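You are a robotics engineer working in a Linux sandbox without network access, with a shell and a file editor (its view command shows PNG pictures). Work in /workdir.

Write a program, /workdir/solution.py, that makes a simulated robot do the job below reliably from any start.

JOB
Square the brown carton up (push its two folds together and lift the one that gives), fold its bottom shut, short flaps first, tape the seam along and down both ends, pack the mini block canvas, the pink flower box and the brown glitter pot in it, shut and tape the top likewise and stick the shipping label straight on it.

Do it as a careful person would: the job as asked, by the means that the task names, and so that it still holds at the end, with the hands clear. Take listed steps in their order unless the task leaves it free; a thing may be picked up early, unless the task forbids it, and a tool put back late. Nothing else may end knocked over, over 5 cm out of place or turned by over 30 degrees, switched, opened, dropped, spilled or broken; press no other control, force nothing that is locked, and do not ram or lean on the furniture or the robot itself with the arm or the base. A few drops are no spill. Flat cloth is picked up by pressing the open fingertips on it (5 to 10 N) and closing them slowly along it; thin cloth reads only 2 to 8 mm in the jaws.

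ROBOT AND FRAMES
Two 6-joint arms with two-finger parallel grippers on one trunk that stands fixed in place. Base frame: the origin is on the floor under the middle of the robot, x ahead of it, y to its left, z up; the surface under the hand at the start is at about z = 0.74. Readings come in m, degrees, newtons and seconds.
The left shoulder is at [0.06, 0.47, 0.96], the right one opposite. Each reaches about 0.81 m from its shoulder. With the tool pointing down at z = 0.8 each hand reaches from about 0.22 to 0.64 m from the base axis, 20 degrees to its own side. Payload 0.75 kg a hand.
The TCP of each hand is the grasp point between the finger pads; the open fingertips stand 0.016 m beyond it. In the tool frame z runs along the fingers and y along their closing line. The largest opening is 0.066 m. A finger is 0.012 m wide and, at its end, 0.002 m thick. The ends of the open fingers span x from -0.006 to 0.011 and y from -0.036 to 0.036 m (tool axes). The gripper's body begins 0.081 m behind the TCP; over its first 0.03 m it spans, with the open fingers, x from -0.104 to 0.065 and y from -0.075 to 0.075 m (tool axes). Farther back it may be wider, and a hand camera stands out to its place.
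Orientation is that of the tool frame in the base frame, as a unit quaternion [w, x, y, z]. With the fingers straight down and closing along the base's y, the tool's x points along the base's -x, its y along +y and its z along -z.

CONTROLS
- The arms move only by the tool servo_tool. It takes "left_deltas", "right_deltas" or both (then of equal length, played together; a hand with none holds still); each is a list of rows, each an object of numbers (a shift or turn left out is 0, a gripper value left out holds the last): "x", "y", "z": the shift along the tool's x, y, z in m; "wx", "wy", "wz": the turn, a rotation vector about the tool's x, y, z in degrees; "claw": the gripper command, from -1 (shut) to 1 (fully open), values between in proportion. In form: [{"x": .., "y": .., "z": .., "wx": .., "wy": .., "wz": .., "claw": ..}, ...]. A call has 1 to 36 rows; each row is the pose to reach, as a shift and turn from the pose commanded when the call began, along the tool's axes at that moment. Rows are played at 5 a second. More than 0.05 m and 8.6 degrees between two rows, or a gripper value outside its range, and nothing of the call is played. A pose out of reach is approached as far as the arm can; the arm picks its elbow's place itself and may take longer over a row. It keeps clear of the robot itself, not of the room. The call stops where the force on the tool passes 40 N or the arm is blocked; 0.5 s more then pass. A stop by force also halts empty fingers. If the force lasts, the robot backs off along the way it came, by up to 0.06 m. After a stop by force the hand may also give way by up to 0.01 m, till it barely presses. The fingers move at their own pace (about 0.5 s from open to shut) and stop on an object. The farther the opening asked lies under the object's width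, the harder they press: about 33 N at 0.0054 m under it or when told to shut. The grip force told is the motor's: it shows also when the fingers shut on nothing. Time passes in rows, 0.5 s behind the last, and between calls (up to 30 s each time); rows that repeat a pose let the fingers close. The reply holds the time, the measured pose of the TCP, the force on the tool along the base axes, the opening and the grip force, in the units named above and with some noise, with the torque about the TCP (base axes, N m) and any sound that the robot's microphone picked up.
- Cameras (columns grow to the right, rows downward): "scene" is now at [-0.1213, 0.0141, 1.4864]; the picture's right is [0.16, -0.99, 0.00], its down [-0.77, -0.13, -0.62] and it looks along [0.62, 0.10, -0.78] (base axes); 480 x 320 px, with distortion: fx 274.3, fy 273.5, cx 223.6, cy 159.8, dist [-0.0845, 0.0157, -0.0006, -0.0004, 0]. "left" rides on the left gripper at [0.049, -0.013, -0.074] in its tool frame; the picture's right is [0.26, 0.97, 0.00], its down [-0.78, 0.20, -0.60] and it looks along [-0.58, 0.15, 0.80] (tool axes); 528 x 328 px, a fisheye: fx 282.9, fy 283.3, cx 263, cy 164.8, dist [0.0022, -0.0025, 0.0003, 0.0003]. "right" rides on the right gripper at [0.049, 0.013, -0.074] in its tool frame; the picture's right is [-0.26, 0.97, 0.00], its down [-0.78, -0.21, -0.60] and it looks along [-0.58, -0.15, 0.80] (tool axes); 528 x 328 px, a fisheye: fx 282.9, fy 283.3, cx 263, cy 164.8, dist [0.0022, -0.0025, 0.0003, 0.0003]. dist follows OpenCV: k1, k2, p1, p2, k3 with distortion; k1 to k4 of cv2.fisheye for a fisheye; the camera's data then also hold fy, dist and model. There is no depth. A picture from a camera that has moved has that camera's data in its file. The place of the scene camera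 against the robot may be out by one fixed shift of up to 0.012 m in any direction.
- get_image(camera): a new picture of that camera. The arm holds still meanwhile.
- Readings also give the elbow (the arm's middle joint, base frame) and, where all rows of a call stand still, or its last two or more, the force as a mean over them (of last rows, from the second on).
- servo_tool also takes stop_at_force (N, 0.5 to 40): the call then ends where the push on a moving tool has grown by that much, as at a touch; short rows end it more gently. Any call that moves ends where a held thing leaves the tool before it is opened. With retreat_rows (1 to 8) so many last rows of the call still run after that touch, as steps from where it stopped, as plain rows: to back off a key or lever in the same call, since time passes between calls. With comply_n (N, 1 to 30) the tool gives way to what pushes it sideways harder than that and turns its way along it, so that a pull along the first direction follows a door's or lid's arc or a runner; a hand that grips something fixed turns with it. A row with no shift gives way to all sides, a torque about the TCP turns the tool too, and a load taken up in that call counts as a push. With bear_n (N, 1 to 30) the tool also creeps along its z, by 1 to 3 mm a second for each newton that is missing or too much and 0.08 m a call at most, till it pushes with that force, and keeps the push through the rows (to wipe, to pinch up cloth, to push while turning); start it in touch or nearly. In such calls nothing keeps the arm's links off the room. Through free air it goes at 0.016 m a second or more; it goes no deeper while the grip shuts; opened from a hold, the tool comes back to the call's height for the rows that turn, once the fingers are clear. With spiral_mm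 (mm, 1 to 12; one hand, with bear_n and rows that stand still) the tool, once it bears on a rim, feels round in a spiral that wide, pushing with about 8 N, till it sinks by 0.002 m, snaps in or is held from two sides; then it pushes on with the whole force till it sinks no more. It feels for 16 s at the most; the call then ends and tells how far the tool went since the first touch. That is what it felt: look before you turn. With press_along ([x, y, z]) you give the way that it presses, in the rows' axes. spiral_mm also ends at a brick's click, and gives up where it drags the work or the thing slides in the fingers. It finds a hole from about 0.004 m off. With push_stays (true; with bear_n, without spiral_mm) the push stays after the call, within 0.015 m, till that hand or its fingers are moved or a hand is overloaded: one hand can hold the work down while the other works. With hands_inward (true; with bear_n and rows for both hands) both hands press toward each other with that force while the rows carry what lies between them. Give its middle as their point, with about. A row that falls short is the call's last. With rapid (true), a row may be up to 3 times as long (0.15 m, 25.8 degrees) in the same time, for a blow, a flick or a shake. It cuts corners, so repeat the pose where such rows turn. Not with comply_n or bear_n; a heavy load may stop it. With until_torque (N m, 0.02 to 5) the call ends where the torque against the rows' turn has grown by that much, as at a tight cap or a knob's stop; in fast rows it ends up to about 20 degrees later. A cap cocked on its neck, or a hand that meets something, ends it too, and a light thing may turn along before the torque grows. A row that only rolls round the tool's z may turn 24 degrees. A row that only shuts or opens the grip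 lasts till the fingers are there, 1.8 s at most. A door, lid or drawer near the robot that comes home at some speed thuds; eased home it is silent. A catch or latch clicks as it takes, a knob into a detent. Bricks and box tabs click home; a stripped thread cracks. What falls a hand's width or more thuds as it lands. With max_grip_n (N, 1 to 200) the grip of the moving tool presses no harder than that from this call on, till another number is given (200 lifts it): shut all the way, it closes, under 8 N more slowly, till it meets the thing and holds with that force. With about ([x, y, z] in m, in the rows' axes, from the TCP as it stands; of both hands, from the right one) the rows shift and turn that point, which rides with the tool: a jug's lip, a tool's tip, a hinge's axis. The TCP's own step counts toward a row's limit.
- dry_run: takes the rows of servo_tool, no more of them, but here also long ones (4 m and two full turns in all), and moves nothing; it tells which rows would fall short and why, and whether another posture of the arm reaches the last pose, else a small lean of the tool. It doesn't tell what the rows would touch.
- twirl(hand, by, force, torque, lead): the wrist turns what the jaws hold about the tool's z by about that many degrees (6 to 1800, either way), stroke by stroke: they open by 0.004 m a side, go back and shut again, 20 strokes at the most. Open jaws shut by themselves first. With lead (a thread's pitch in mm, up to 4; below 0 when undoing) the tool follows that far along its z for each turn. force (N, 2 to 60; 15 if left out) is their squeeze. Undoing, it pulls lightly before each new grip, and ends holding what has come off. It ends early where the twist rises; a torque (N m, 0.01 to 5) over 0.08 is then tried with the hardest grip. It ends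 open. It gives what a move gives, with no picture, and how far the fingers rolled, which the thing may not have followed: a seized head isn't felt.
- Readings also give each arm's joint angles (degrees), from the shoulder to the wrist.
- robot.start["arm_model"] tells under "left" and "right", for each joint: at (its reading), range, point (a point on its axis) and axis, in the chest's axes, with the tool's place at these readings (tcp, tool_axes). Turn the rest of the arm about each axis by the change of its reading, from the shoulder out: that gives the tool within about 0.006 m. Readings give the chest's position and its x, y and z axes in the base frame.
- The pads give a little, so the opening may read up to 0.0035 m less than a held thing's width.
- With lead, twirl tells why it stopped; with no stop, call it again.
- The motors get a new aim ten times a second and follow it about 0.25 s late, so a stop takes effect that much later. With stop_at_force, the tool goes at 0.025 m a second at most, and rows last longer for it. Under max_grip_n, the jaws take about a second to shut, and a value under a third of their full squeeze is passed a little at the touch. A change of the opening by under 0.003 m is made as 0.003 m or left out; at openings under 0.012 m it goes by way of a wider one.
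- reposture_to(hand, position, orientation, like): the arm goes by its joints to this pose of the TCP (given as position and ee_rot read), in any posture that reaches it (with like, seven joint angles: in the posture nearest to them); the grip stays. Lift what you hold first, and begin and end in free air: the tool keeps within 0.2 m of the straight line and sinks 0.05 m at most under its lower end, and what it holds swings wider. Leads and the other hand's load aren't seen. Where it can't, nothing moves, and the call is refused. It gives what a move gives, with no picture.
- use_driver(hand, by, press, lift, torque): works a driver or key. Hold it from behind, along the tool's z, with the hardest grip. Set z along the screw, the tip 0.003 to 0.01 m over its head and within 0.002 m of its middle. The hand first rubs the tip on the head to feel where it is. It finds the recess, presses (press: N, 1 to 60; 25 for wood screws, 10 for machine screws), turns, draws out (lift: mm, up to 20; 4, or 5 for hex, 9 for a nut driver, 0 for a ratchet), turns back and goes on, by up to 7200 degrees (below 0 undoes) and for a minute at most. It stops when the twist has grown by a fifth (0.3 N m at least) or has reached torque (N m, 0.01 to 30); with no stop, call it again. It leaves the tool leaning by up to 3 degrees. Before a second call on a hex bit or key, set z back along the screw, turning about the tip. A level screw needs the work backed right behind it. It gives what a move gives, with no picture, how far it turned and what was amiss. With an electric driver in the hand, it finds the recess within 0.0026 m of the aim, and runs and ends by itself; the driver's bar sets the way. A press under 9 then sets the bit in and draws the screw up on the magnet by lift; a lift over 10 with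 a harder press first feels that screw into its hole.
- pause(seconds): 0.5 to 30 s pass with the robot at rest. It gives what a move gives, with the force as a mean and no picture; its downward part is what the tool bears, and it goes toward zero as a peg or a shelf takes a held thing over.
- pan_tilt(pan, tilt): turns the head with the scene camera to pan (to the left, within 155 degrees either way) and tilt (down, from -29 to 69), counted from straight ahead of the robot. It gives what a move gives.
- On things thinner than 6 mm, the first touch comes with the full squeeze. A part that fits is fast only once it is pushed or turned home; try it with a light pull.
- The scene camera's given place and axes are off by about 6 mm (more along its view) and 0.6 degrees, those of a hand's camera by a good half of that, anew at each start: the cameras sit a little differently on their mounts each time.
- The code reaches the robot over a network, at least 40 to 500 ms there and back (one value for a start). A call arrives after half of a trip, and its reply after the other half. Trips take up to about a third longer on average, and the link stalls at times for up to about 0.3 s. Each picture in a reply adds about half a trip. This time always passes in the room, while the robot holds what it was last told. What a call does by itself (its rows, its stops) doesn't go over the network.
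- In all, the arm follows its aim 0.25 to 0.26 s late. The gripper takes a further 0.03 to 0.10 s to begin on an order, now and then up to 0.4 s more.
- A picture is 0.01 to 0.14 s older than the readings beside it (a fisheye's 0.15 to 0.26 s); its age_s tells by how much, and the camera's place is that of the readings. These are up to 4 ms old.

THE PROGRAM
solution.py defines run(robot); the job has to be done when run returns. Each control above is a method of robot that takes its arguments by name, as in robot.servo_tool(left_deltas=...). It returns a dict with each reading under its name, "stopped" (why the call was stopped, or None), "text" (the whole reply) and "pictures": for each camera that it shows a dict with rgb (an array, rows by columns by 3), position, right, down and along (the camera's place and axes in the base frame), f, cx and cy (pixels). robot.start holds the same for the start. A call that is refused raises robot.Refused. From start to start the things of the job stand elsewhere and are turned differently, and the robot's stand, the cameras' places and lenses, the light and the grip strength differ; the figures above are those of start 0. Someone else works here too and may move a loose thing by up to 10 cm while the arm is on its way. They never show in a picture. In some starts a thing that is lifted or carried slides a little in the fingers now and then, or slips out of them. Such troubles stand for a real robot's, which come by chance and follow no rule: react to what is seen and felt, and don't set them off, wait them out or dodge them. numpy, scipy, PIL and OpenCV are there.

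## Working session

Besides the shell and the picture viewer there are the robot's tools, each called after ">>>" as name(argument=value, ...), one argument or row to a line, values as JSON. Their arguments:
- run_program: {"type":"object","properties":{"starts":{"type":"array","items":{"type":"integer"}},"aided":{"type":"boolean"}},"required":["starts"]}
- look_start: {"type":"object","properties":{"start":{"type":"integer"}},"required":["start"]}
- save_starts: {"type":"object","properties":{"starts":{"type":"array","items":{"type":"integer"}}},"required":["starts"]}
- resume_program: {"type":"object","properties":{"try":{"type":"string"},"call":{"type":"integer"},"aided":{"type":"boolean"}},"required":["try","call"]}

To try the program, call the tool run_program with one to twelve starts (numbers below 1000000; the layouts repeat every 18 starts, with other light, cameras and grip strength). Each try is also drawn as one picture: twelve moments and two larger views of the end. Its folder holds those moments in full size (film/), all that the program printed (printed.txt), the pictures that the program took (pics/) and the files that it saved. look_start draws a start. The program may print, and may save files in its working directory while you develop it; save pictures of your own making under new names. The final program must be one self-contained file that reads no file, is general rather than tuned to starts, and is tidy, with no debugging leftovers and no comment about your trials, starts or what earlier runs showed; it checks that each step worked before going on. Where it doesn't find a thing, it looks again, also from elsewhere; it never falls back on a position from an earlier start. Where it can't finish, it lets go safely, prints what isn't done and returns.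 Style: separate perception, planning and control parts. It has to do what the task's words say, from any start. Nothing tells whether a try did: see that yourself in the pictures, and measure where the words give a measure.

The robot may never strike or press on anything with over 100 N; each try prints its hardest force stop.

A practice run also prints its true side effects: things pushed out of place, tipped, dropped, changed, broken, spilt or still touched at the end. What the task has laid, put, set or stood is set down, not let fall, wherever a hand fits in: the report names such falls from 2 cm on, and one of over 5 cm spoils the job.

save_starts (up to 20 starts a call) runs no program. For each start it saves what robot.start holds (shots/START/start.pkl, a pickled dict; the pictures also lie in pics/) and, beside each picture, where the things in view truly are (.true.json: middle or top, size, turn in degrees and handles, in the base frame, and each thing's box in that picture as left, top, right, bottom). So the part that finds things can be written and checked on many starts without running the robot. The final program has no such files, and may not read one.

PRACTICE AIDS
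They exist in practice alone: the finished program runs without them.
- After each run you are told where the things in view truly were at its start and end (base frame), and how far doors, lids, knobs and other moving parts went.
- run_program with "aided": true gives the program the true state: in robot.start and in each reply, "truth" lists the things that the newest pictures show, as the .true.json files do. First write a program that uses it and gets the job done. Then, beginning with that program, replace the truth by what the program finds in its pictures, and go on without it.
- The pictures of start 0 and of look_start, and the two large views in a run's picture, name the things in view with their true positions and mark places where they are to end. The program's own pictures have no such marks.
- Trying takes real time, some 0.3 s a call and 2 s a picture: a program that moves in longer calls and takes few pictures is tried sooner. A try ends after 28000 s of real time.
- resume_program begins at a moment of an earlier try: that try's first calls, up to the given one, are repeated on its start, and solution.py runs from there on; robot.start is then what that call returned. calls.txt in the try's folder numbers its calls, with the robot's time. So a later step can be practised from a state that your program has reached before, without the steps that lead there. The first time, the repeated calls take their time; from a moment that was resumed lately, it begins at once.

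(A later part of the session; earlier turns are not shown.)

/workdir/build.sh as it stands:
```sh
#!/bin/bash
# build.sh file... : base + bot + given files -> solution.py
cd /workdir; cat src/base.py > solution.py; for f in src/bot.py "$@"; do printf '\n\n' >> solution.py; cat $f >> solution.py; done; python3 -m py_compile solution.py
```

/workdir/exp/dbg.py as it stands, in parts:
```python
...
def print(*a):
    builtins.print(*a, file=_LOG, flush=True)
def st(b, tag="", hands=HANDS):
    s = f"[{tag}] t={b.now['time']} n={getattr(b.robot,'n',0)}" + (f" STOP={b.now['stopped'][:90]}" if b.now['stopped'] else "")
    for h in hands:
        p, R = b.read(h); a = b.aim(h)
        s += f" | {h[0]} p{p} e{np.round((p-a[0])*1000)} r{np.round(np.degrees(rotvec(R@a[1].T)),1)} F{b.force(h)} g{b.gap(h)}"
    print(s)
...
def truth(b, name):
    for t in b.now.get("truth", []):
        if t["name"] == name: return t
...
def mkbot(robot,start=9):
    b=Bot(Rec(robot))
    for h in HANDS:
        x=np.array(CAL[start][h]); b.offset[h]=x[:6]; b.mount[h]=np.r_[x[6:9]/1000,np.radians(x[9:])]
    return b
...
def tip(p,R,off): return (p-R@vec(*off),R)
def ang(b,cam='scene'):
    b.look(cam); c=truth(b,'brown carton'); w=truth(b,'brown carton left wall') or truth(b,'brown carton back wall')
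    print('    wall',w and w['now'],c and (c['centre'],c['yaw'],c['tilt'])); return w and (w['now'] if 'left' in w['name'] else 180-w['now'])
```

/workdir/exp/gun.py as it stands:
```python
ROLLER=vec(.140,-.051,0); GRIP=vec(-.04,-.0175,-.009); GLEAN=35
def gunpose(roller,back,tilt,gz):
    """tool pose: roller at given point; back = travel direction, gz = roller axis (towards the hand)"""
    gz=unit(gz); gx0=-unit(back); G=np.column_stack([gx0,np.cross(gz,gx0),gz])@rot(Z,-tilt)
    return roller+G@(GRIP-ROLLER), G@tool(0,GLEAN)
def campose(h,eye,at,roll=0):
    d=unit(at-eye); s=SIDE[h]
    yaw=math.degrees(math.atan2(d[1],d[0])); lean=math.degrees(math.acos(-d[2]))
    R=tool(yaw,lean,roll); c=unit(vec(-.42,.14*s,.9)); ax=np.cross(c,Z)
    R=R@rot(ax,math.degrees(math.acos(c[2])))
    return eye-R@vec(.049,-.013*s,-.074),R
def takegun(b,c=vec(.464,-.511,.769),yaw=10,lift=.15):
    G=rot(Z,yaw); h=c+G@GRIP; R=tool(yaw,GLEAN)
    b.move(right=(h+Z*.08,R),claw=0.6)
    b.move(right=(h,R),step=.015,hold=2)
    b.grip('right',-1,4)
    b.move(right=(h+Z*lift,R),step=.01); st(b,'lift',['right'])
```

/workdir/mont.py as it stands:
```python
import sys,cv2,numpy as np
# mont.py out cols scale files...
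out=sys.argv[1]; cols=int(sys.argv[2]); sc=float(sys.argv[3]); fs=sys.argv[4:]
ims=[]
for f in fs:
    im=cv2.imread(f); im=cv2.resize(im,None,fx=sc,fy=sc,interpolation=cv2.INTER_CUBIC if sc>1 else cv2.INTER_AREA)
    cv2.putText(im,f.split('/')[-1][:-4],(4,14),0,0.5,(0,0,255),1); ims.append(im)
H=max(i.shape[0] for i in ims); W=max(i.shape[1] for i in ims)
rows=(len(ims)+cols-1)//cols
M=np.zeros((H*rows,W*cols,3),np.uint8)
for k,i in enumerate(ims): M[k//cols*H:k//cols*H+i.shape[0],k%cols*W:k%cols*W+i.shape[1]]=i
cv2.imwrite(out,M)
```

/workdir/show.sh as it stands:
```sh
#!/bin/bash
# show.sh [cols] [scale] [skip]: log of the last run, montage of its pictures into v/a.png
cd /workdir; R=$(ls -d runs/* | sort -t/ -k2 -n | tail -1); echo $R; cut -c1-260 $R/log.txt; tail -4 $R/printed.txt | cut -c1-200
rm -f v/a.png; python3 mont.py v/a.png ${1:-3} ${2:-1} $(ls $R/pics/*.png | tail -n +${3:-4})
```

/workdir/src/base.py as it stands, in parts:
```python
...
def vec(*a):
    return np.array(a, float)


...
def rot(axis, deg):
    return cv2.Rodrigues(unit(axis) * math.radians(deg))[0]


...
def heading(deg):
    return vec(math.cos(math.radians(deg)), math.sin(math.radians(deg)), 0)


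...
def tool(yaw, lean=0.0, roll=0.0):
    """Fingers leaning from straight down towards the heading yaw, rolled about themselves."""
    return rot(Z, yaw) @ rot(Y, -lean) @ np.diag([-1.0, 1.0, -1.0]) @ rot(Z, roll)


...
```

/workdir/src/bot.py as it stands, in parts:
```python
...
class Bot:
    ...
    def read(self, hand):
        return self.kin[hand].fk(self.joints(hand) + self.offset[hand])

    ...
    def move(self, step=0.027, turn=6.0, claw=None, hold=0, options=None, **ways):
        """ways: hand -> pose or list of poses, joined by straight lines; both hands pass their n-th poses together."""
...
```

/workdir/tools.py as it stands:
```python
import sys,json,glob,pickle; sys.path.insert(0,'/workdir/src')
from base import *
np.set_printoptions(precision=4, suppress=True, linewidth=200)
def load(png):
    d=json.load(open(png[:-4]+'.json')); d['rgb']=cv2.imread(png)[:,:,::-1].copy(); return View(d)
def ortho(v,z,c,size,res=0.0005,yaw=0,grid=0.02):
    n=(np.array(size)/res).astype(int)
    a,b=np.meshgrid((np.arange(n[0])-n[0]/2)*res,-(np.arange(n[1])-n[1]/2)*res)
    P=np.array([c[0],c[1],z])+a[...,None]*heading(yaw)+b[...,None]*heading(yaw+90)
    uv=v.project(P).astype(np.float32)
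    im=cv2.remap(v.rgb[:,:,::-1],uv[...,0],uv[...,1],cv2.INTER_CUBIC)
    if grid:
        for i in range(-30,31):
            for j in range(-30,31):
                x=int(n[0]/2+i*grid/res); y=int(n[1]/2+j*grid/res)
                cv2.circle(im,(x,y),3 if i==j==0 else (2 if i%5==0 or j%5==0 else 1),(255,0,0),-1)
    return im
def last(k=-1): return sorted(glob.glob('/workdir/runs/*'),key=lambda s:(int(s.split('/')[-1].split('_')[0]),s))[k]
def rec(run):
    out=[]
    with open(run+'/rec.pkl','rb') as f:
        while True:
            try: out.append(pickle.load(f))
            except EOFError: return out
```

View /workdir/start0/pics/000_scene.png

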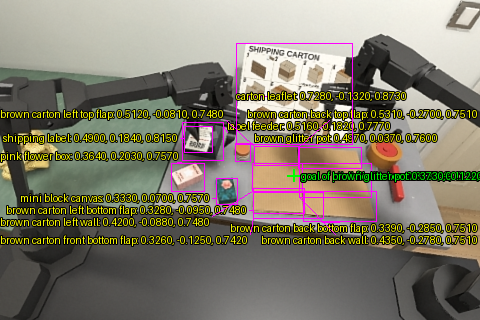

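View /workdir/runs/023_start9/film.png

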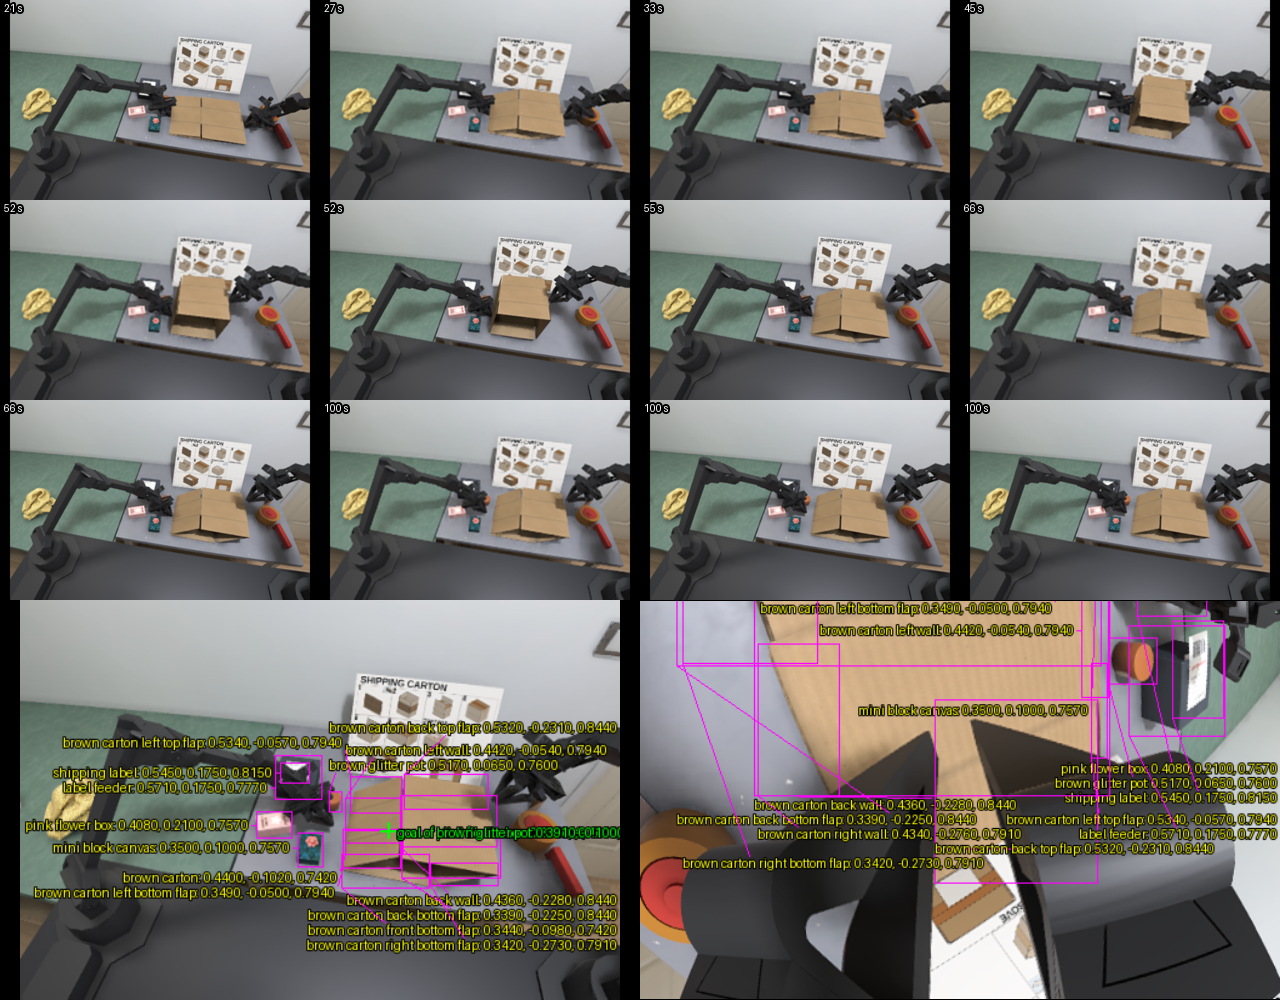

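```bash
cd /workdir && cat exp/e9.py exp/e10.py exp/e7.py exp/e6.py; cat runs/022_start9/log.txt | cut -c1-250; cat runs/023_start9/log.txt | cut -c1-250; cat runs/022_start9/calls.txt | cut -c1-150 | tail -20; python3 -c "
import json;d=json.load(open('shots/9/pics/000_scene.true.json'));print(json.dumps(d)[:6000])"
```

```text
def run(robot):
    b=Bot(Rec(robot)); robot=b.robot
    rng=np.random.default_rng(1)
    data=[]
    def go(qs,n,hold):
        tr={}
        for h in HANDS:
            q0=b.aimed_joints(h); tr[h]=[(q0+(qs[h]-q0)*(k+1)/n,None) for k in range(n)]+[(qs[h],None)]*hold
        before={h:b.joints(h) for h in HANDS}
        s=b.play(tr)
        for h in HANDS: data.append(dict(h=h,cmd=b.command[h].copy(),q=b.joints(h),q0=before[h],n=n,hold=hold,F=b.force(h),T=b.now[h+'_ft_torque'],s=s,want=qs[h]))
    for (x,y,z,yaw,lean,roll) in [(.35,.2,.98,0,0,0),(.42,.06,.93,-50,20,0),(.33,.12,1.0,-90,70,0),(.3,.4,.92,0,10,60),(.48,.22,1.08,-60,60,-60)]:
        P={h:(vec(x,y*SIDE[h],z),tool(yaw*SIDE[h],lean,roll*SIDE[h])) for h in HANDS}
        b.move(**P)
        base={h:b.aimed_joints(h) for h in HANDS}
        for i in range(14):
            amp=[3,3,1.5,1.5,3,.8,.8][i%7]
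            go({h:base[h]+rng.uniform(-1,1,6)*amp*vec(.7,.7,.7,1,1,1) for h in HANDS},[2,4][i%2],[0,2][i//7])
        b.move(**P)
    pickle.dump(data,open('fr.pkl','wb'))
def run(robot):
    b=mkbot(robot); robot=b.robot
    out=[]
    c=vec(.40,-.16,.93)
    for yaw,claw,d,dz in [(0,1,.16,0),(0,1,.26,.07),(90,1,.15,0),(90,1,.26,.07),(90,-1,.26,.07)]:
        b.move(right=(c,tool(yaw)),left=campose('left',c+vec(0,d+.03,dz),c+vec(0,0,dz),180),claw={'right':claw,'left':1},hold=3)
        v=b.look('left'); out.append((v.__dict__,b.read('right')))
    pickle.dump(out,open('f.pkl','wb'))
def run(robot):
    b=mkbot(robot); robot=b.robot
    b.move(left=[(vec(.42,-.03,.80),tool(-70,40)),(vec(.47,-.08,.80),tool(-85,45))])
    b.move(left=(vec(.47,-.08,.752),tool(-85,45)),step=.015); st(b,'hold',['left'])
    y=-.22
    P=lambda x,z,t: gunpose(vec(x,y,z),-X,t,-Y)
    b.move(right=P(.55,.80,60),step=.02,turn=5); st(b,'up',['right'])
    b.move(right=P(.55,.738,60),step=.01,hold=5); st(b,f'down',['right']); snd(b)
    for x in [.52,.49,.46,.43,.40]:
        b.move(right=P(x,.738,60),step=.005,hold=2); st(b,f'x{x}',['right']); snd(b)
    see(b,'left','scene',keys=['gun','tape'])
    b.move(right=P(.39,.81,60),step=.01,hold=2); st(b,f'raise',['right']); snd(b)
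    see(b,'scene',keys=['gun','tape'])
    y=-.29
    b.move(right=P(.39,.81,135),step=.02,turn=5); st(b,f't135',['right']); snd(b)
    b.move(right=P(.39,.745,135),step=.01,hold=5); st(b,f'down',['right']); snd(b)
    see(b,'left',keys=['gun','tape'])
    b.move(right=P(.37,.745,135),step=.005,hold=2); st(b,f'pull',['right']); snd(b)
    b.move(right=P(.36,.74,90),step=.01,turn=4,hold=2); st(b,f't90',['right']); snd(b)
    b.move(right=P(.31,.74,80),step=.005,turn=4,hold=2); st(b,f'pull',['right']); snd(b)
    b.move(right=P(.31,.81,80),step=.01,hold=2); st(b,f'raise',['right']); snd(b)
    see(b,'left','scene',keys=['gun','tape'])
def run(robot):
    b=mkbot(robot); robot=b.robot
    b.move(left=(vec(.42,-.03,.85),tool(-70,40)))
    b.move(left=(vec(.42,-.03,.755),tool(-70,40)),step=.015); st(b,'hold',['left'])
    takegun(b); b.look('right')
    y=-.24
    P=lambda x,z,t: gunpose(vec(x,y,z),-X,t,-Y)
    b.move(right=P(.54,.83,25),step=.02,turn=5); st(b,'up',['right']); see(b,'left','scene',keys=['gun'])
    for z in [.775,.765,.755,.745]:
        b.move(right=P(.54,z,25),step=.01,hold=2); st(b,f'z{z}',['right'])
    see(b,'left',keys=['gun'])
    for x in [.51,.48,.45,.42]:
        b.move(right=P(x,.745,25),step=.01,hold=2); st(b,f'x{x}',['right'])
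    see(b,'left','scene',keys=['gun'])
    b.move(right=P(.40,.80,25),step=.01,hold=2); st(b,f'raise',['right'])
    see(b,'left','scene',keys=['gun'])
    for t in [45,65,85]:
        b.move(right=P(.40,.80,t),step=.015,turn=4,hold=2); st(b,f't{t}',['right']); print([l for l in b.now['text'].split('\n') if 'sound' in l or 'hear' in l])
        see(b,'left',keys=['gun'])
    see(b,'scene')
[th30] t=27.0 n=2 | l p[0.437 0.043 0.758] e[10. 12.  1.] r[ 0.4 -0.   0.6] F[-14.5  20.7   8.3] g0.0025 | r p[ 0.427 -0.345  0.829] e[-0. -6.  0.] r[-0.3  0.2 -1.6] F[ -0.4 -12.3  -3.3] g0.0138
   tips [434.6  31.8 747.8] [ 425.4 -329.7  821.2]
    wall 28.6 ([0.453, -0.08, 0.742], -91.0, 0)
[th45] t=29.7 n=4 | l p[0.437 0.043 0.758] e[10. 12.  1.] r[ 0.4 -0.   0.6] F[-12.4  20.9   9.4] g0.0024 | r p[ 0.431 -0.318  0.866] e[ 4. -4.  6.] r[ 0.1  0.1 -1.3] F[ -1.2 -12.5   3.2] g0.0143
   tips [434.6  31.9 747.8] [ 429.1 -302.5  858.3]
    wall 45.5 ([0.454, -0.08, 0.742], -91.0, 0)
[back] t=32.8 n=6 | l p[0.437 0.042 0.758] e[10. 11.  1.] r[ 0.1 -0.1  0.8] F[-9.  14.6  7.5] g0.0037 | r p[ 0.425 -0.351  0.819] e[-2.  6.  0.] r[0.  1.1 0.2] F[ 2.8 -6.5  5.6] g0.0144
   tips [435.4  31.1 748.4] [ 423.  -336.   811.3]
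    wall 24.7 ([0.453, -0.082, 0.742], -92.0, 0)
[back] t=35.4 n=8 | l p[0.437 0.042 0.758] e[10. 11.  1.] r[ 0.1 -0.1  0.8] F[-8.7 15.   7.2] g0.0037 | r p[ 0.421 -0.363  0.777] e[-6.  7. -1.] r[0.1 1.  0.2] F[-1.3 -5.6  5.8] g0.0143
   tips [435.5  31.1 748.4] [ 419.1 -347.8  769.9]
    wall 9.1 ([0.452, -0.081, 0.742], -92.0, 0)
[th30] t=38.6 n=10 | l p[0.438 0.042 0.758] e[11. 12.  1.] r[ 0.3 -0.1  0.8] F[-9.5 16.   7.3] g0.0027 | r p[ 0.429 -0.344  0.831] e[ 2. -5.  3.] r[-0.1  0.7 -1.1] F[ -0.5 -11.6  -1.7] g0.0139
   tips [435.8  31.5 748.1] [ 427.  -328.9  823.5]
    wall 29.8 ([0.454, -0.081, 0.742], -91.0, 0)
[th50] t=41.6 n=12 | l p[0.438 0.042 0.758] e[11. 12.  1.] r[ 0.3 -0.1  0.8] F[-9.1 16.2  7.7] g0.0024 | r p[ 0.431 -0.307  0.877] e[ 4. -2.  7.] r[ 0.3  0.  -1.3] F[ -2.7 -10.8   4.2] g0.0145
   tips [436.   31.5 747.7] [ 429.4 -291.   869.4]
    wall 51.4 ([0.455, -0.081, 0.742], -91.0, 0)
[th70] t=44.5 n=14 | l p[0.438 0.042 0.758] e[11. 11.  1.] r[ 0.1 -0.1  0.8] F[-8.4 14.9  8.1] g0.0037 | r p[ 0.429 -0.248  0.907] e[ 2.  9. 12.] r[ 0.9 -0.6 -0.3] F[-1.1 -5.3  4.1] g0.0151
   tips [436.2  30.9 748.1] [ 427.  -232.1  900.4]
    wall 76.8 ([0.454, -0.084, 0.743], -91.0, 1)
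[th90] t=49.1 n=17 | l p[0.442 0.044 0.759] e[15. 11. -1.] r[ 0.2 -0.7  1.6] F[ 10.3   0.2 -10.3] g0.0046 | r p[ 0.429 -0.197  0.912] e[2. 6. 8.] r[ 0.8 -0.  -0.8] F[ -6.8 -11.1   8.3] g0.0122
   tips [440.7  31.  751.2] [ 427.6 -181.4  904.8]
    wall 97.9 ([0.454, -0.09, 0.745], -92.0, 2)
[th70] t=52.4 n=19 | l p[0.43  0.032 0.759] e[ 3. -0.  0.] r[ 0.1 -0.3  0.4] F[ 8.1 -5.8 -9. ] g0.0045 | r p[ 0.419 -0.247  0.91 ] e[-8. 21.  9.] r[1.1 0.3 1.7] F[4.7 0.7 6.1] g0.0127
   tips [427.7  19.7 752. ] [ 416.9 -231.1  903.4]
    wall 82.1 ([0.444, -0.096, 0.745], -92.0, 2)
[th50] t=55.4 n=21 | l p[0.436 0.038 0.759] e[ 9.  5. -0.] r[ 0.1 -0.4  1.1] F[10.3 -2.5 -9.1] g0.004 | r p[ 0.428 -0.312  0.878] e[1. 3. 4.] r[ 0.4  0.1 -0.1] F[-1.4 -8.9 13.5] g0.012
   tips [434.   25.  751.9] [ 425.8 -296.9  870.6]
    wall 52.9 ([0.453, -0.089, 0.744], -91.0, 1)
    wall 52.5 ([0.453, -0.088, 0.744], -91.0, 1)
[rel] t=51.6 n=1 | l p[0.428 0.031 0.76 ] e[-14. -13.   1.] r[-0.1  0.4 -1.1] F[ 7.4 -4.8 -9.6] g0.0046 | r p[ 0.426 -0.237  0.934] e[-4. 10.  2.] r[0.3 0.1 1.4] F[ 9.9  3.6 -2.9] g0.0122
    wall 80.4 ([0.442, -0.096, 0.755], -92.0, 5)
[rel] t=55.0 n=3 | l p[0.428 0.029 0.762] e[-14. -15.   3.] r[-0.4  0.4 -1.3] F[ 6.6 -5.8 -8.3] g0.0046 | r p[ 0.426 -0.307  0.953] e[-4. 10.  1.] r[-0.1 -0.2  1.4] F[ 9.3  1.6 -2.5] g0.0123
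    wall 37.8 ([0.44, -0.102, 0.742], -92.0, 0)
    wall 37.8 ([0.44, -0.102, 0.742], -92.0, 0)
[rel] t=68.7 n=7 | l p[0.417 0.061 0.799] e[-11.  -8.  -2.] r[-0.3  1.1 -0.7] F[ 7.5 -7.5 -7.6] g0.0046 | r p[ 0.426 -0.307  0.953] e[-4. 10.  1.] r[-0.1 -0.2  1.4] F[ 9.7  1.9 -2.8] g0.0123
    wall 37.8 ([0.44, -0.102, 0.742], -92.0, 0)
    wall 37.8 ([0.44, -0.102, 0.742], -92.0, 0)
21 29.9 s get_image
22 32.8 s servo_tool
23 33.0 s get_image
24 35.4 s servo_tool
25 35.6 s get_image
26 38.6 s servo_tool
27 38.8 s get_image
28 41.6 s servo_tool
29 41.7 s get_image
30 44.5 s servo_tool
31 44.7 s get_image
32 46.4 s servo_tool
33 49.1 s servo_tool
34 49.2 s get_image
35 52.4 s servo_tool
36 52.6 s get_image
37 55.4 s servo_tool
38 55.6 s get_image
39 66.3 s pause
40 66.5 s get_image
{"time_s": 0.0, "things": [{"name": "brown carton", "centre": [0.435, -0.09, 0.742], "size": [0.22, 0.111, 0.004], "yaw": -90.0, "tilt": 0, "foot_top_z": [0.74, 0.743]}, {"name": "mini block canvas", "centre": [0.35, 0.1, 0.757], "size": [0.056, 0.08, 0.035], "yaw": -87.0, "tilt": 0, "foot_top_z": [0.74, 0.775], "box": [222, 186, 242, 213]}, {"name": "brown carton inside", "top": [0.385, -0.09, 0.823], "size": [0.208, 0.148], "yaw": -90.0}, {"name": "pink flower box", "centre": [0.408, 0.21, 0.757], "size": [0.052, 0.09, 0.034], "yaw": -159.0, "tilt": 0, "foot_top_z": [0.74, 0.774], "box": [189, 169, 217, 190]}, {"name": "brown glitter pot", "centre": [0.517, 0.065, 0.76], "size": [0.052, 0.052, 0.04], "yaw": 143.0, "tilt": 0, "foot_top_z": [0.74, 0.78], "box": [242, 152, 257, 169]}, {"name": "shipping label", "centre": [0.545, 0.175, 0.815], "size": [0.076, 0.114, 0.0], "yaw": -90.0, "tilt": 0, "foot_top_z": [0.814, 0.816], "box": [207, 130, 233, 154]}, {"name": "label feeder", "centre": [0.571, 0.175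, 0.777], "size": [0.12, 0.118, 0.075], "yaw": -90.0, "tilt": 0, "foot_top_z": [0.74, 0.815], "box": [203, 126, 241, 162]}, {"name": "brown carton left bottom flap", "centre": [0.343, -0.06, 0.748], "handles": [[0.31, -0.085, 0.749]], "moves": "turns", "axis": [0.0, -1.0, 0.03], "pivot": [0.383, -0.06, 0.748], "now": 0.0, "shut_open": [90.0, 0.0], "box": [256, 195, 306, 225]}, {"name": "brown carton back bottom flap", "centre": [0.339, -0.25, 0.751], "handles": [[0.307, -0.285, 0.751]], "moves": "turns", "axis": [0.0, -1.0, 0.0], "pivot": [0.379, -0.25, 0.751], "now": 0.0, "shut_open": [90.0, 0.0], "box": [307, 202, 380, 237]}, {"name": "brown carton front bottom flap", "centre": [0.339, -0.09, 0.742], "handles": [[0.306, -0.054, 0.742]], "moves": "turns", "axis": [0.0, 1.0, 0.0], "pivot": [0.379, -0.09, 0.742], "now": 0.0, "shut_open": [90.0, 0.0], "box": [255, 204, 325, 230]}, {"name": "brown carton left wall", "centre": [0.435, -0.06, 0.748], "moves": "turns", "axis": [-1.0, 0.0, 0.0], "pivot": [0.435, -0.14, 0.749], "now": 2.0, "shut_open": [90.0, 0.0], "box": [257, 171, 306, 202]}, {"name": "brown carton back wall", "centre": [0.435, -0.25, 0.751], "moves": "turns", "axis": [-1.0, 0.0, 0.0], "pivot": [0.435, -0.36, 0.749], "now": 178.0, "shut_open": [90.0, 0.0], "box": [305, 175, 377, 214]}, {"name": "brown carton left top flap", "centre": [0.527, -0.06, 0.748], "handles": [[0.56, -0.06, 0.748]], "moves": "turns", "axis": [0.0, 1.0, -0.03], "pivot": [0.487, -0.06, 0.748], "now": 0.0, "shut_open": [90.0, 0.0], "box": [261, 155, 305, 177]}, {"name": "brown carton front top flap", "centre": [0.531, -0.09, 0.742], "handles": [[0.564, -0.09, 0.742]], "moves": "turns", "axis": [0.0, -1.0, 0.0], "pivot": [0.491, -0.09, 0.742], "now": 0.0, "shut_open": [90.0, 0.0]}, {"name":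 "brown carton back top flap", "centre": [0.531, -0.25, 0.751], "handles": [[0.564, -0.25, 0.751]], "moves": "turns", "axis": [0.0, 1.0, 0.0], "pivot": [0.491, -0.25, 0.751], "now": 0.0, "shut_open": [90.0, 0.0], "box": [306, 159, 370, 185]}]}
```

```bash
cd /workdir && cat > exp/e11.py <<'EOF'
def run(robot):
    b=mkbot(robot); robot=b.robot
    C=vec(.428,-.199,.7435)
    def arc(th,push=.010,lean=30):
        a=math.radians(th); return tip(C+(.16-push)*vec(0,-math.cos(a),math.sin(a)),rot(X,lean)@tool(0),(.002,.008,.014))
    b.move(right=arc(98,.012),step=.008,hold=1); st(b,'press'); ang(b)
    p,R=b.read('left')
    b.move(left=[(p+vec(0,.04,.04),R),(p+vec(0,.15,.18),R)],step=.02); st(b,'left away'); ang(b)
    lean=lambda t: np.interp(t,[100,140],[30,10])
    last=98
    for top in [120,135,150]:
        b.move(right=[arc(t,.008,lean(t)) for t in np.arange(last,top+.1,4)],step=.012,hold=3); st(b,f'top{top}',['right']); ang(b)
        last=top-52
        b.move(right=[arc(t,0,lean(t)) for t in np.arange(top,last-.1,-4)],step=.012,hold=3); st(b,f'back{last}',['right']); ang(b)
        b.move(right=arc(last,-.02),step=.012,hold=3); st(b,f'off',['right']); a=ang(b)
        c=truth(b,'brown carton'); C[1]=c['centre'][1]-.11
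        last=a-8
        b.move(right=[arc(t,-.02) for t in np.linspace(top-52,last,4)])
        b.move(right=arc(last,.003),step=.01)
EOF
./build.sh exp/dbg.py exp/gun.py exp/e11.py; echo ok
```

```text
ok
```

>>> resume_program(
  try="022_start9",
  call=33,
  aided=true,
)

```text
start 9: the program ran to its end; ended at 96 s after 28 calls; force stops 1, the hardest at 40 N; side effects: none; picture: runs/024_start9/film.png
truly, at the start (base frame, m): brown carton middle [0.435, -0.09, 0.742], turned -90.0 degrees; mini block canvas middle [0.35, 0.1, 0.757], turned -87.0 degrees; brown carton inside top [0.385, -0.09, 0.823], turned -90.0 degrees; pink flower box middle [0.408, 0.21, 0.757], turned -159.0 degrees; brown glitter pot middle [0.517, 0.065, 0.76], turned 143.0 degrees; shipping label middle [0.545, 0.175, 0.815], turned -90.0 degrees; label feeder middle [0.571, 0.175, 0.777], turned -90.0 degrees; brown carton left bottom flap middle [0.343, -0.06, 0.748], turned to 0.0 degrees (shut 90.0, open 0.0); brown carton back bottom flap middle [0.339, -0.25, 0.751], turned to 0.0 degrees (shut 90.0, open 0.0); brown carton front bottom flap middle [0.339, -0.09, 0.742], turned to 0.0 degrees (shut 90.0, open 0.0); brown carton left wall middle [0.435, -0.06, 0.748], turned to 2.0 degrees (shut 90.0, open 0.0); brown carton back wall middle [0.435, -0.25, 0.751], turned to 178.0 degrees (shut 90.0, open 0.0); brown carton left top flap middle [0.527, -0.06, 0.748], turned to 0.0 degrees (shut 90.0, open 0.0); brown carton front top flap middle [0.531, -0.09, 0.742], turned to 0.0 degrees (shut 90.0, open 0.0); brown carton back top flap middle [0.531, -0.25, 0.751], turned to 0.0 degrees (shut 90.0, open 0.0)
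truly, at the end (base frame, m): brown carton middle [0.458, -0.042, 0.742], turned -116.0 degrees; mini block canvas middle [0.387, 0.166, 0.757], turned -96.0 degrees; brown carton inside top [0.413, -0.02, 0.823], turned -116.0 degrees; pink flower box middle [0.418, 0.242, 0.757], turned -147.0 degrees; brown glitter pot middle [0.55, 0.105, 0.76], turned -155.0 degrees; shipping label middle [0.55, 0.19, 0.815], turned -92.0 degrees; brown carton right wall middle [0.409, -0.143, 0.824], turned to 89.7 degrees (shut 90.0, open 0.0); brown carton right top flap middle [0.492, -0.183, 0.823], turned to 0.0 degrees (shut 90.0, open 0.0); brown carton left bottom flap middle [0.422, 0.098, 0.824], turned to 1.3 degrees (shut 90.0, open 0.0); brown carton back wall middle [0.457, -0.042, 0.905], turned to 90.3 degrees (shut 90.0, open 0.0); brown carton back top flap middle [0.544, -0.084, 0.905], turned to 0.0 degrees (shut 90.0, open 0.0); brown carton right bottom flap middle [0.326, -0.103, 0.823], turned to -0.2 degrees (shut 90.0, open 0.0); brown carton left wall middle [0.506, 0.059, 0.824], turned to 89.7 degrees (shut 90.0, open 0.0); brown carton back bottom flap middle [0.371, -0.001, 0.905], turned to -0.1 degrees (shut 90.0, open 0.0); label feeder middle [0.576, 0.189, 0.777], turned -92.0 degrees; brown carton left top flap middle [0.589, 0.019, 0.824], turned to -0.0 degrees (shut 90.0, open 0.0)
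truly, parts that move: brown carton left bottom flap turns from 90 (shut) to 0 (open) degrees: 0 at the start, 0 to 1.4 on the way, 1.3 at the end; brown carton back bottom flap turns from 90 (shut) to 0 (open) degrees: 0 at the start, -0.1 to 0 on the way, -0.1 at the end; brown carton front bottom flap turns from 90 (shut) to 0 (open) degrees: 0 at the start, 0 to 1.3 on the way, 1.2 at the end; brown carton left wall turns from 90 (shut) to 0 (open) degrees: 2 at the start, 2 to 135 on the way, 89.7 at the end; brown carton back wall turns from 90 (shut) to 0 (open) degrees: 178 at the start, 45 to 178 on the way, 90.3 at the end; brown carton left top flap turns from 90 (shut) to 0 (open) degrees: 0 at the start, 0 to 0 on the way, -0 at the end; brown carton front top flap turns from 90 (shut) to 0 (open) degrees: 0 at the start, 0 to 0 on the way, 0 at the end; brown carton back top flap turns from 90 (shut) to 0 (open) degrees: 0 at the start, 0 to 0 on the way, 0 at the end
```

```bash
cd /workdir && ./show.sh 4 0.8 4
```

```text
runs/024_start9
[press] t=50.4 n=1 | l p[0.444 0.045 0.759] e[1. 1. 0.] r[0.  0.4 0.6] F[ 10.2   1.2 -10.2] g0.0046 | r p[ 0.434 -0.19   0.909] e[ 4.  3. 11.] r[ 0.7 -1.  -0.2] F[-7.1 -9.1 10.3] g0.0124
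    wall 105.5 ([0.457, -0.101, 0.747], -92.0, 3)
[left away] t=53.9 n=3 | l p[0.438 0.189 0.936] e[-6. -6. -3.] r[-0.5  1.5 -0.7] F[ 9.3 -4.3 -5.3] g0.0046 | r p[ 0.429 -0.181  0.908] e[-1. 12. 10.] r[ 0.8 -1.1  1. ] F[-3.9 -2.7  7.8] g0.013
    wall 106.0 ([0.453, -0.099, 0.743], -90.0, 1)
[top120] t=56.7 n=5 | r p[ 0.423 -0.129  0.889] e[-7. 11.  1.] r[ 0.2 -0.1  1.1] F[-9.1 -5.5  1.2] g0.0123
    wall 124.4 ([0.453, -0.096, 0.742], -90.0, 0)
[back68] t=61.1 n=7 | r p[ 0.428 -0.261  0.905] e[-2. 12.  5.] r[ 0.1 -0.5  1.4] F[ 7.7  1.7 -1.2] g0.0123
    wall 71.3 ([0.45, -0.086, 0.742], -93.0, 0)
[off] t=63.0 n=9 | r p[ 0.426 -0.269  0.92 ] e[-4. 11.  1.] r[0.3 0.  1.5] F[ 1.3  1.2 -6.7] g0.0123
    wall 66.9 ([0.45, -0.086, 0.742], -93.0, 0)
[top135] t=71.3 n=13 | r p[ 0.422 -0.091  0.863] e[-8.  8.  0.] r[-0.1 -0.2  1.4] F[ -9.8 -10.1   1. ] g0.0122
    wall 134.7 ([0.444, -0.066, 0.746], -99.0, 2)
[back83] t=75.8 n=15 | r p[ 0.424 -0.22   0.913] e[-6.  9.  2.] r[0.5 0.  1.7] F[10.4  4.2 -2.8] g0.0123
    wall 82.0 ([0.447, -0.062, 0.742], -99.0, 0)
[off] t=77.7 n=17 | r p[ 0.424 -0.221  0.932] e[-6. 11.  1.] r[ 0.1 -0.1  1.7] F[ 1.3  1.2 -5.6] g0.0123
    wall 82.0 ([0.447, -0.062, 0.742], -99.0, 0)
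[top150] t=85.8 n=21 STOP=stopped in row 22 (right hand): the force on the tool passed its limit at 40 N (the readin | r p[ 0.449 -0.056  0.87 ] e[0. 0. 0.] r[0. 0. 0.] F[9.4 8.5 2.9] g0.0145
    wall 135.0 ([0.46, -0.041, 0.744], -115.0, 1)
[back98] t=90.8 n=23 | r p[ 0.431 -0.163  0.91 ] e[1. 1. 0.] r[-0.  -0.4 -0.1] F[ 9.   5.4 -3.8] g0.0145
    wall 93.0 ([0.458, -0.042, 0.742], -116.0, 0)
[off] t=92.8 n=25 | r p[ 0.428 -0.16   0.929] e[-2.  1. -0.] r[ 0.  -0.1  0.3] F[ 1.6  1.  -6.7] g0.0145
    wall 89.7 ([0.458, -0.042, 0.742], -116.0, 0)
```

```bash
cd /workdir
cat > lay.py <<'EOF'
from tools import *
S=900; ims=[]
for s in range(18):
    T={}
    for f in glob.glob(f'shots/{s}/pics/*.true.json'):
        for t in json.load(open(f))['things']: T[t['name']]=t
    im=np.full((230,420,3),255,np.uint8)
    def px(p): return (int(150-p[1]*380),int(310-p[0]*380))
    def rect(c,yaw,a,b,col):
        P=[np.array([c[0],c[1],0])+heading(yaw)*a*i/2+heading(yaw+90)*b*j/2 for i,j in((1,1),(1,-1),(-1,-1),(-1,1))]
        cv2.polylines(im,[np.array([px(p) for p in P])],True,col,1)
    for x in np.arange(.2,.81,.1): cv2.line(im,px((x,.4)),px((x,-.7)),(230,230,230))
    for y in np.arange(-.7,.41,.1): cv2.line(im,px((.2,y)),px((.8,y)),(230,230,230) if abs(y)>.01 else (150,150,150))
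    for n,t in T.items():
        if n=='brown carton':
            rect(np.array(t['centre'])+heading(t['yaw'])*.08,t['yaw'],.38,.271,(30,90,160))
        elif 'carton' in n and 'leaflet' not in n: continue
        else: rect(t['centre'],t['yaw'],t['size'][0],t['size'][1],(0,0,0) if 'gun' not in n else (0,0,255))
    cv2.circle(im,px((.40,-.18)),3,(0,160,0),-1)
    cv2.putText(im,str(s),(3,14),0,.5,(0,0,0)); ims.append(im)
    c=T['brown carton']; print(s,c['centre'][:2],c['yaw'],'|',' '.join(f"{n.split()[-1]}{t['centre'][:2]}{t['yaw']:.0f}" for n,t in T.items() if ('carton' not in n or 'leaflet' in n)))
cv2.imwrite('v/lay.png',np.vstack([np.hstack(ims[i*4:i*4+4]+[ims[0]*0]*(4-len(ims[i*4:i*4+4]))) for i in range(5)]))
EOF
python3 lay.py
```

```text
0 [0.422, -0.118] -86.0 | canvas[0.333, 0.07]-72 box[0.364, 0.203]-141 pot[0.497, 0.037]-92 label[0.49, 0.184]-94 feeder[0.516, 0.182]-94 leaflet[0.728, -0.132]-94
1 [0.413, -0.122] -94.0 | canvas[0.299, 0.066]-100 box[0.326, 0.215]162 pot[0.41, 0.093]-62 label[0.556, 0.093]-69 feeder[0.58, 0.102]-69 leaflet[0.667, -0.206]-90
2 [0.442, -0.074] -91.0 | canvas[0.443, 0.182]-56 box[0.431, 0.28]92 pot[0.541, 0.116]159 label[0.549, 0.256]-94 feeder[0.575, 0.254]-94 leaflet[0.715, -0.061]-95
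3 [0.385, -0.14] -90.0 | canvas[0.3, 0.05]-87 box[0.321, 0.221]178 pot[0.404, 0.107]-8 label[0.495, 0.125]-90 feeder[0.521, 0.125]-90
4 [0.485, -0.19] -90.0 | canvas[0.368, -0.006]-172 box[0.5, 0.171]-3 pot[0.449, -0.041]13 label[0.595, 0.075]-90 feeder[0.621, 0.075]-90 gun[0.514, -0.611]10
5 [0.394, -0.133] -96.0 | canvas[0.339, 0.051]-9 box[0.368, 0.184]142 pot[0.496, 0.029]166 label[0.578, 0.176]-83 feeder[0.604, 0.179]-83 leaflet[0.691, -0.123]-90
6 [0.375, -0.004] -90.0 | canvas[0.35, 0.185]127 box[0.322, 0.303]-160 pot[0.572, 0.075]75 label[0.581, 0.219]-87 feeder[0.607, 0.22]-87 gun[0.472, -0.401]4
7 [0.435, -0.122] -97.0 | canvas[0.516, 0.05]-101 box[0.45, 0.194]22 pot[0.358, 0.074]-139 label[0.584, 0.172]-79 feeder[0.61, 0.177]-79 leaflet[0.723, -0.143]-82
8 [0.398, -0.131] -56.0 | canvas[0.378, 0.075]105 box[0.366, 0.199]122 pot[0.486, 0.058]-24 label[0.595, 0.144]-64 feeder[0.618, 0.155]-64
9 [0.435, -0.09] -90.0 | canvas[0.35, 0.1]-87 box[0.408, 0.21]-159 pot[0.517, 0.065]143 label[0.545, 0.175]-90 feeder[0.571, 0.175]-90Traceback (most recent call last):
  File "/workdir/lay.py", line 21, in <module>
    c=T['brown carton']; print(s,c['centre'][:2],c['yaw'],'|',' '.join(f"{n.split()[-1]}{t['centre'][:2]}{t['yaw']:.0f}" for n,t in T.items() if ('carton' not in n or 'leaflet' in n)))
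      ~^^^^^^^^^^^^^^^^
KeyError: 'brown carton'
```

View /workdir/v/lay.png

```text
The path /workdir/v/lay.png does not exist. Please provide a valid path.
```

```bash
cd /workdir && python3 - <<'EOF'
import re
s=open('lay.py').read()
s=s.replace("    im=np.full","""    if 'brown carton' not in T:
        t=T['brown carton inside']; T['brown carton']=dict(centre=list((np.array(t['top'])+.05*heading(t['yaw']+90)).round(3)),yaw=t['yaw'])
    im=np.full""").replace("print(s,","s>9 and print(s,")
open('lay.py','w').write(s)
EOF
python3 lay.py
```

```text
10 [np.float64(0.435), np.float64(-0.09)] -90.0 | canvas[0.344, 0.134]-97 box[0.387, 0.254]86 pot[0.45, 0.155]126 label[0.545, 0.175]-90 feeder[0.571, 0.175]-90
11 [0.385, -0.14] -90.0 | canvas[0.359, 0.153]-93 box[0.273, 0.181]6 pot[0.399, 0.065]-119 label[0.495, 0.125]-90 feeder[0.521, 0.125]-90 leaflet[0.709, -0.22]-90
12 [np.float64(0.542), np.float64(-0.197)] -101.0 | canvas[0.37, -0.049]175 box[0.458, 0.131]-13 pot[0.517, -0.002]-61 label[0.627, 0.058]-76 feeder[0.653, 0.064]-76 gun[0.524, -0.553]24
13 [0.385, -0.14] -90.0 | canvas[0.3, 0.05]-87 box[0.394, 0.137]79 pot[0.405, 0.025]-90 label[0.495, 0.125]-90 feeder[0.521, 0.125]-90 leaflet[0.709, -0.22]-90
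14 [np.float64(0.442), np.float64(-0.103)] -109.0 | canvas[0.342, 0.115]-80 box[0.476, 0.23]53 pot[0.447, 0.129]141 label[0.599, 0.182]-107 gun[0.469, -0.486]17 leaflet[0.769, -0.191]-90 feeder[0.623, 0.175]-107
15 [0.425, -0.116] -74.0 | canvas[0.351, 0.064]-97 box[0.327, 0.185]-151 pot[0.449, 0.071]72 label[0.533, 0.184]-79 feeder[0.558, 0.189]-79 leaflet[0.735, -0.188]-87
16 [0.363, -0.181] -79.0 | canvas[0.36, 0.059]124 box[0.332, 0.204]126 pot[0.481, 0.001]33 label[0.555, 0.129]-73 feeder[0.579, 0.136]-73 gun[0.418, -0.522]24
17 [0.435, -0.09] -90.0 | canvas[0.448, 0.184]164 box[0.35, 0.2]-94 pot[0.315, 0.11]0 label[0.545, 0.175]-90 feeder[0.571, 0.175]-90
```

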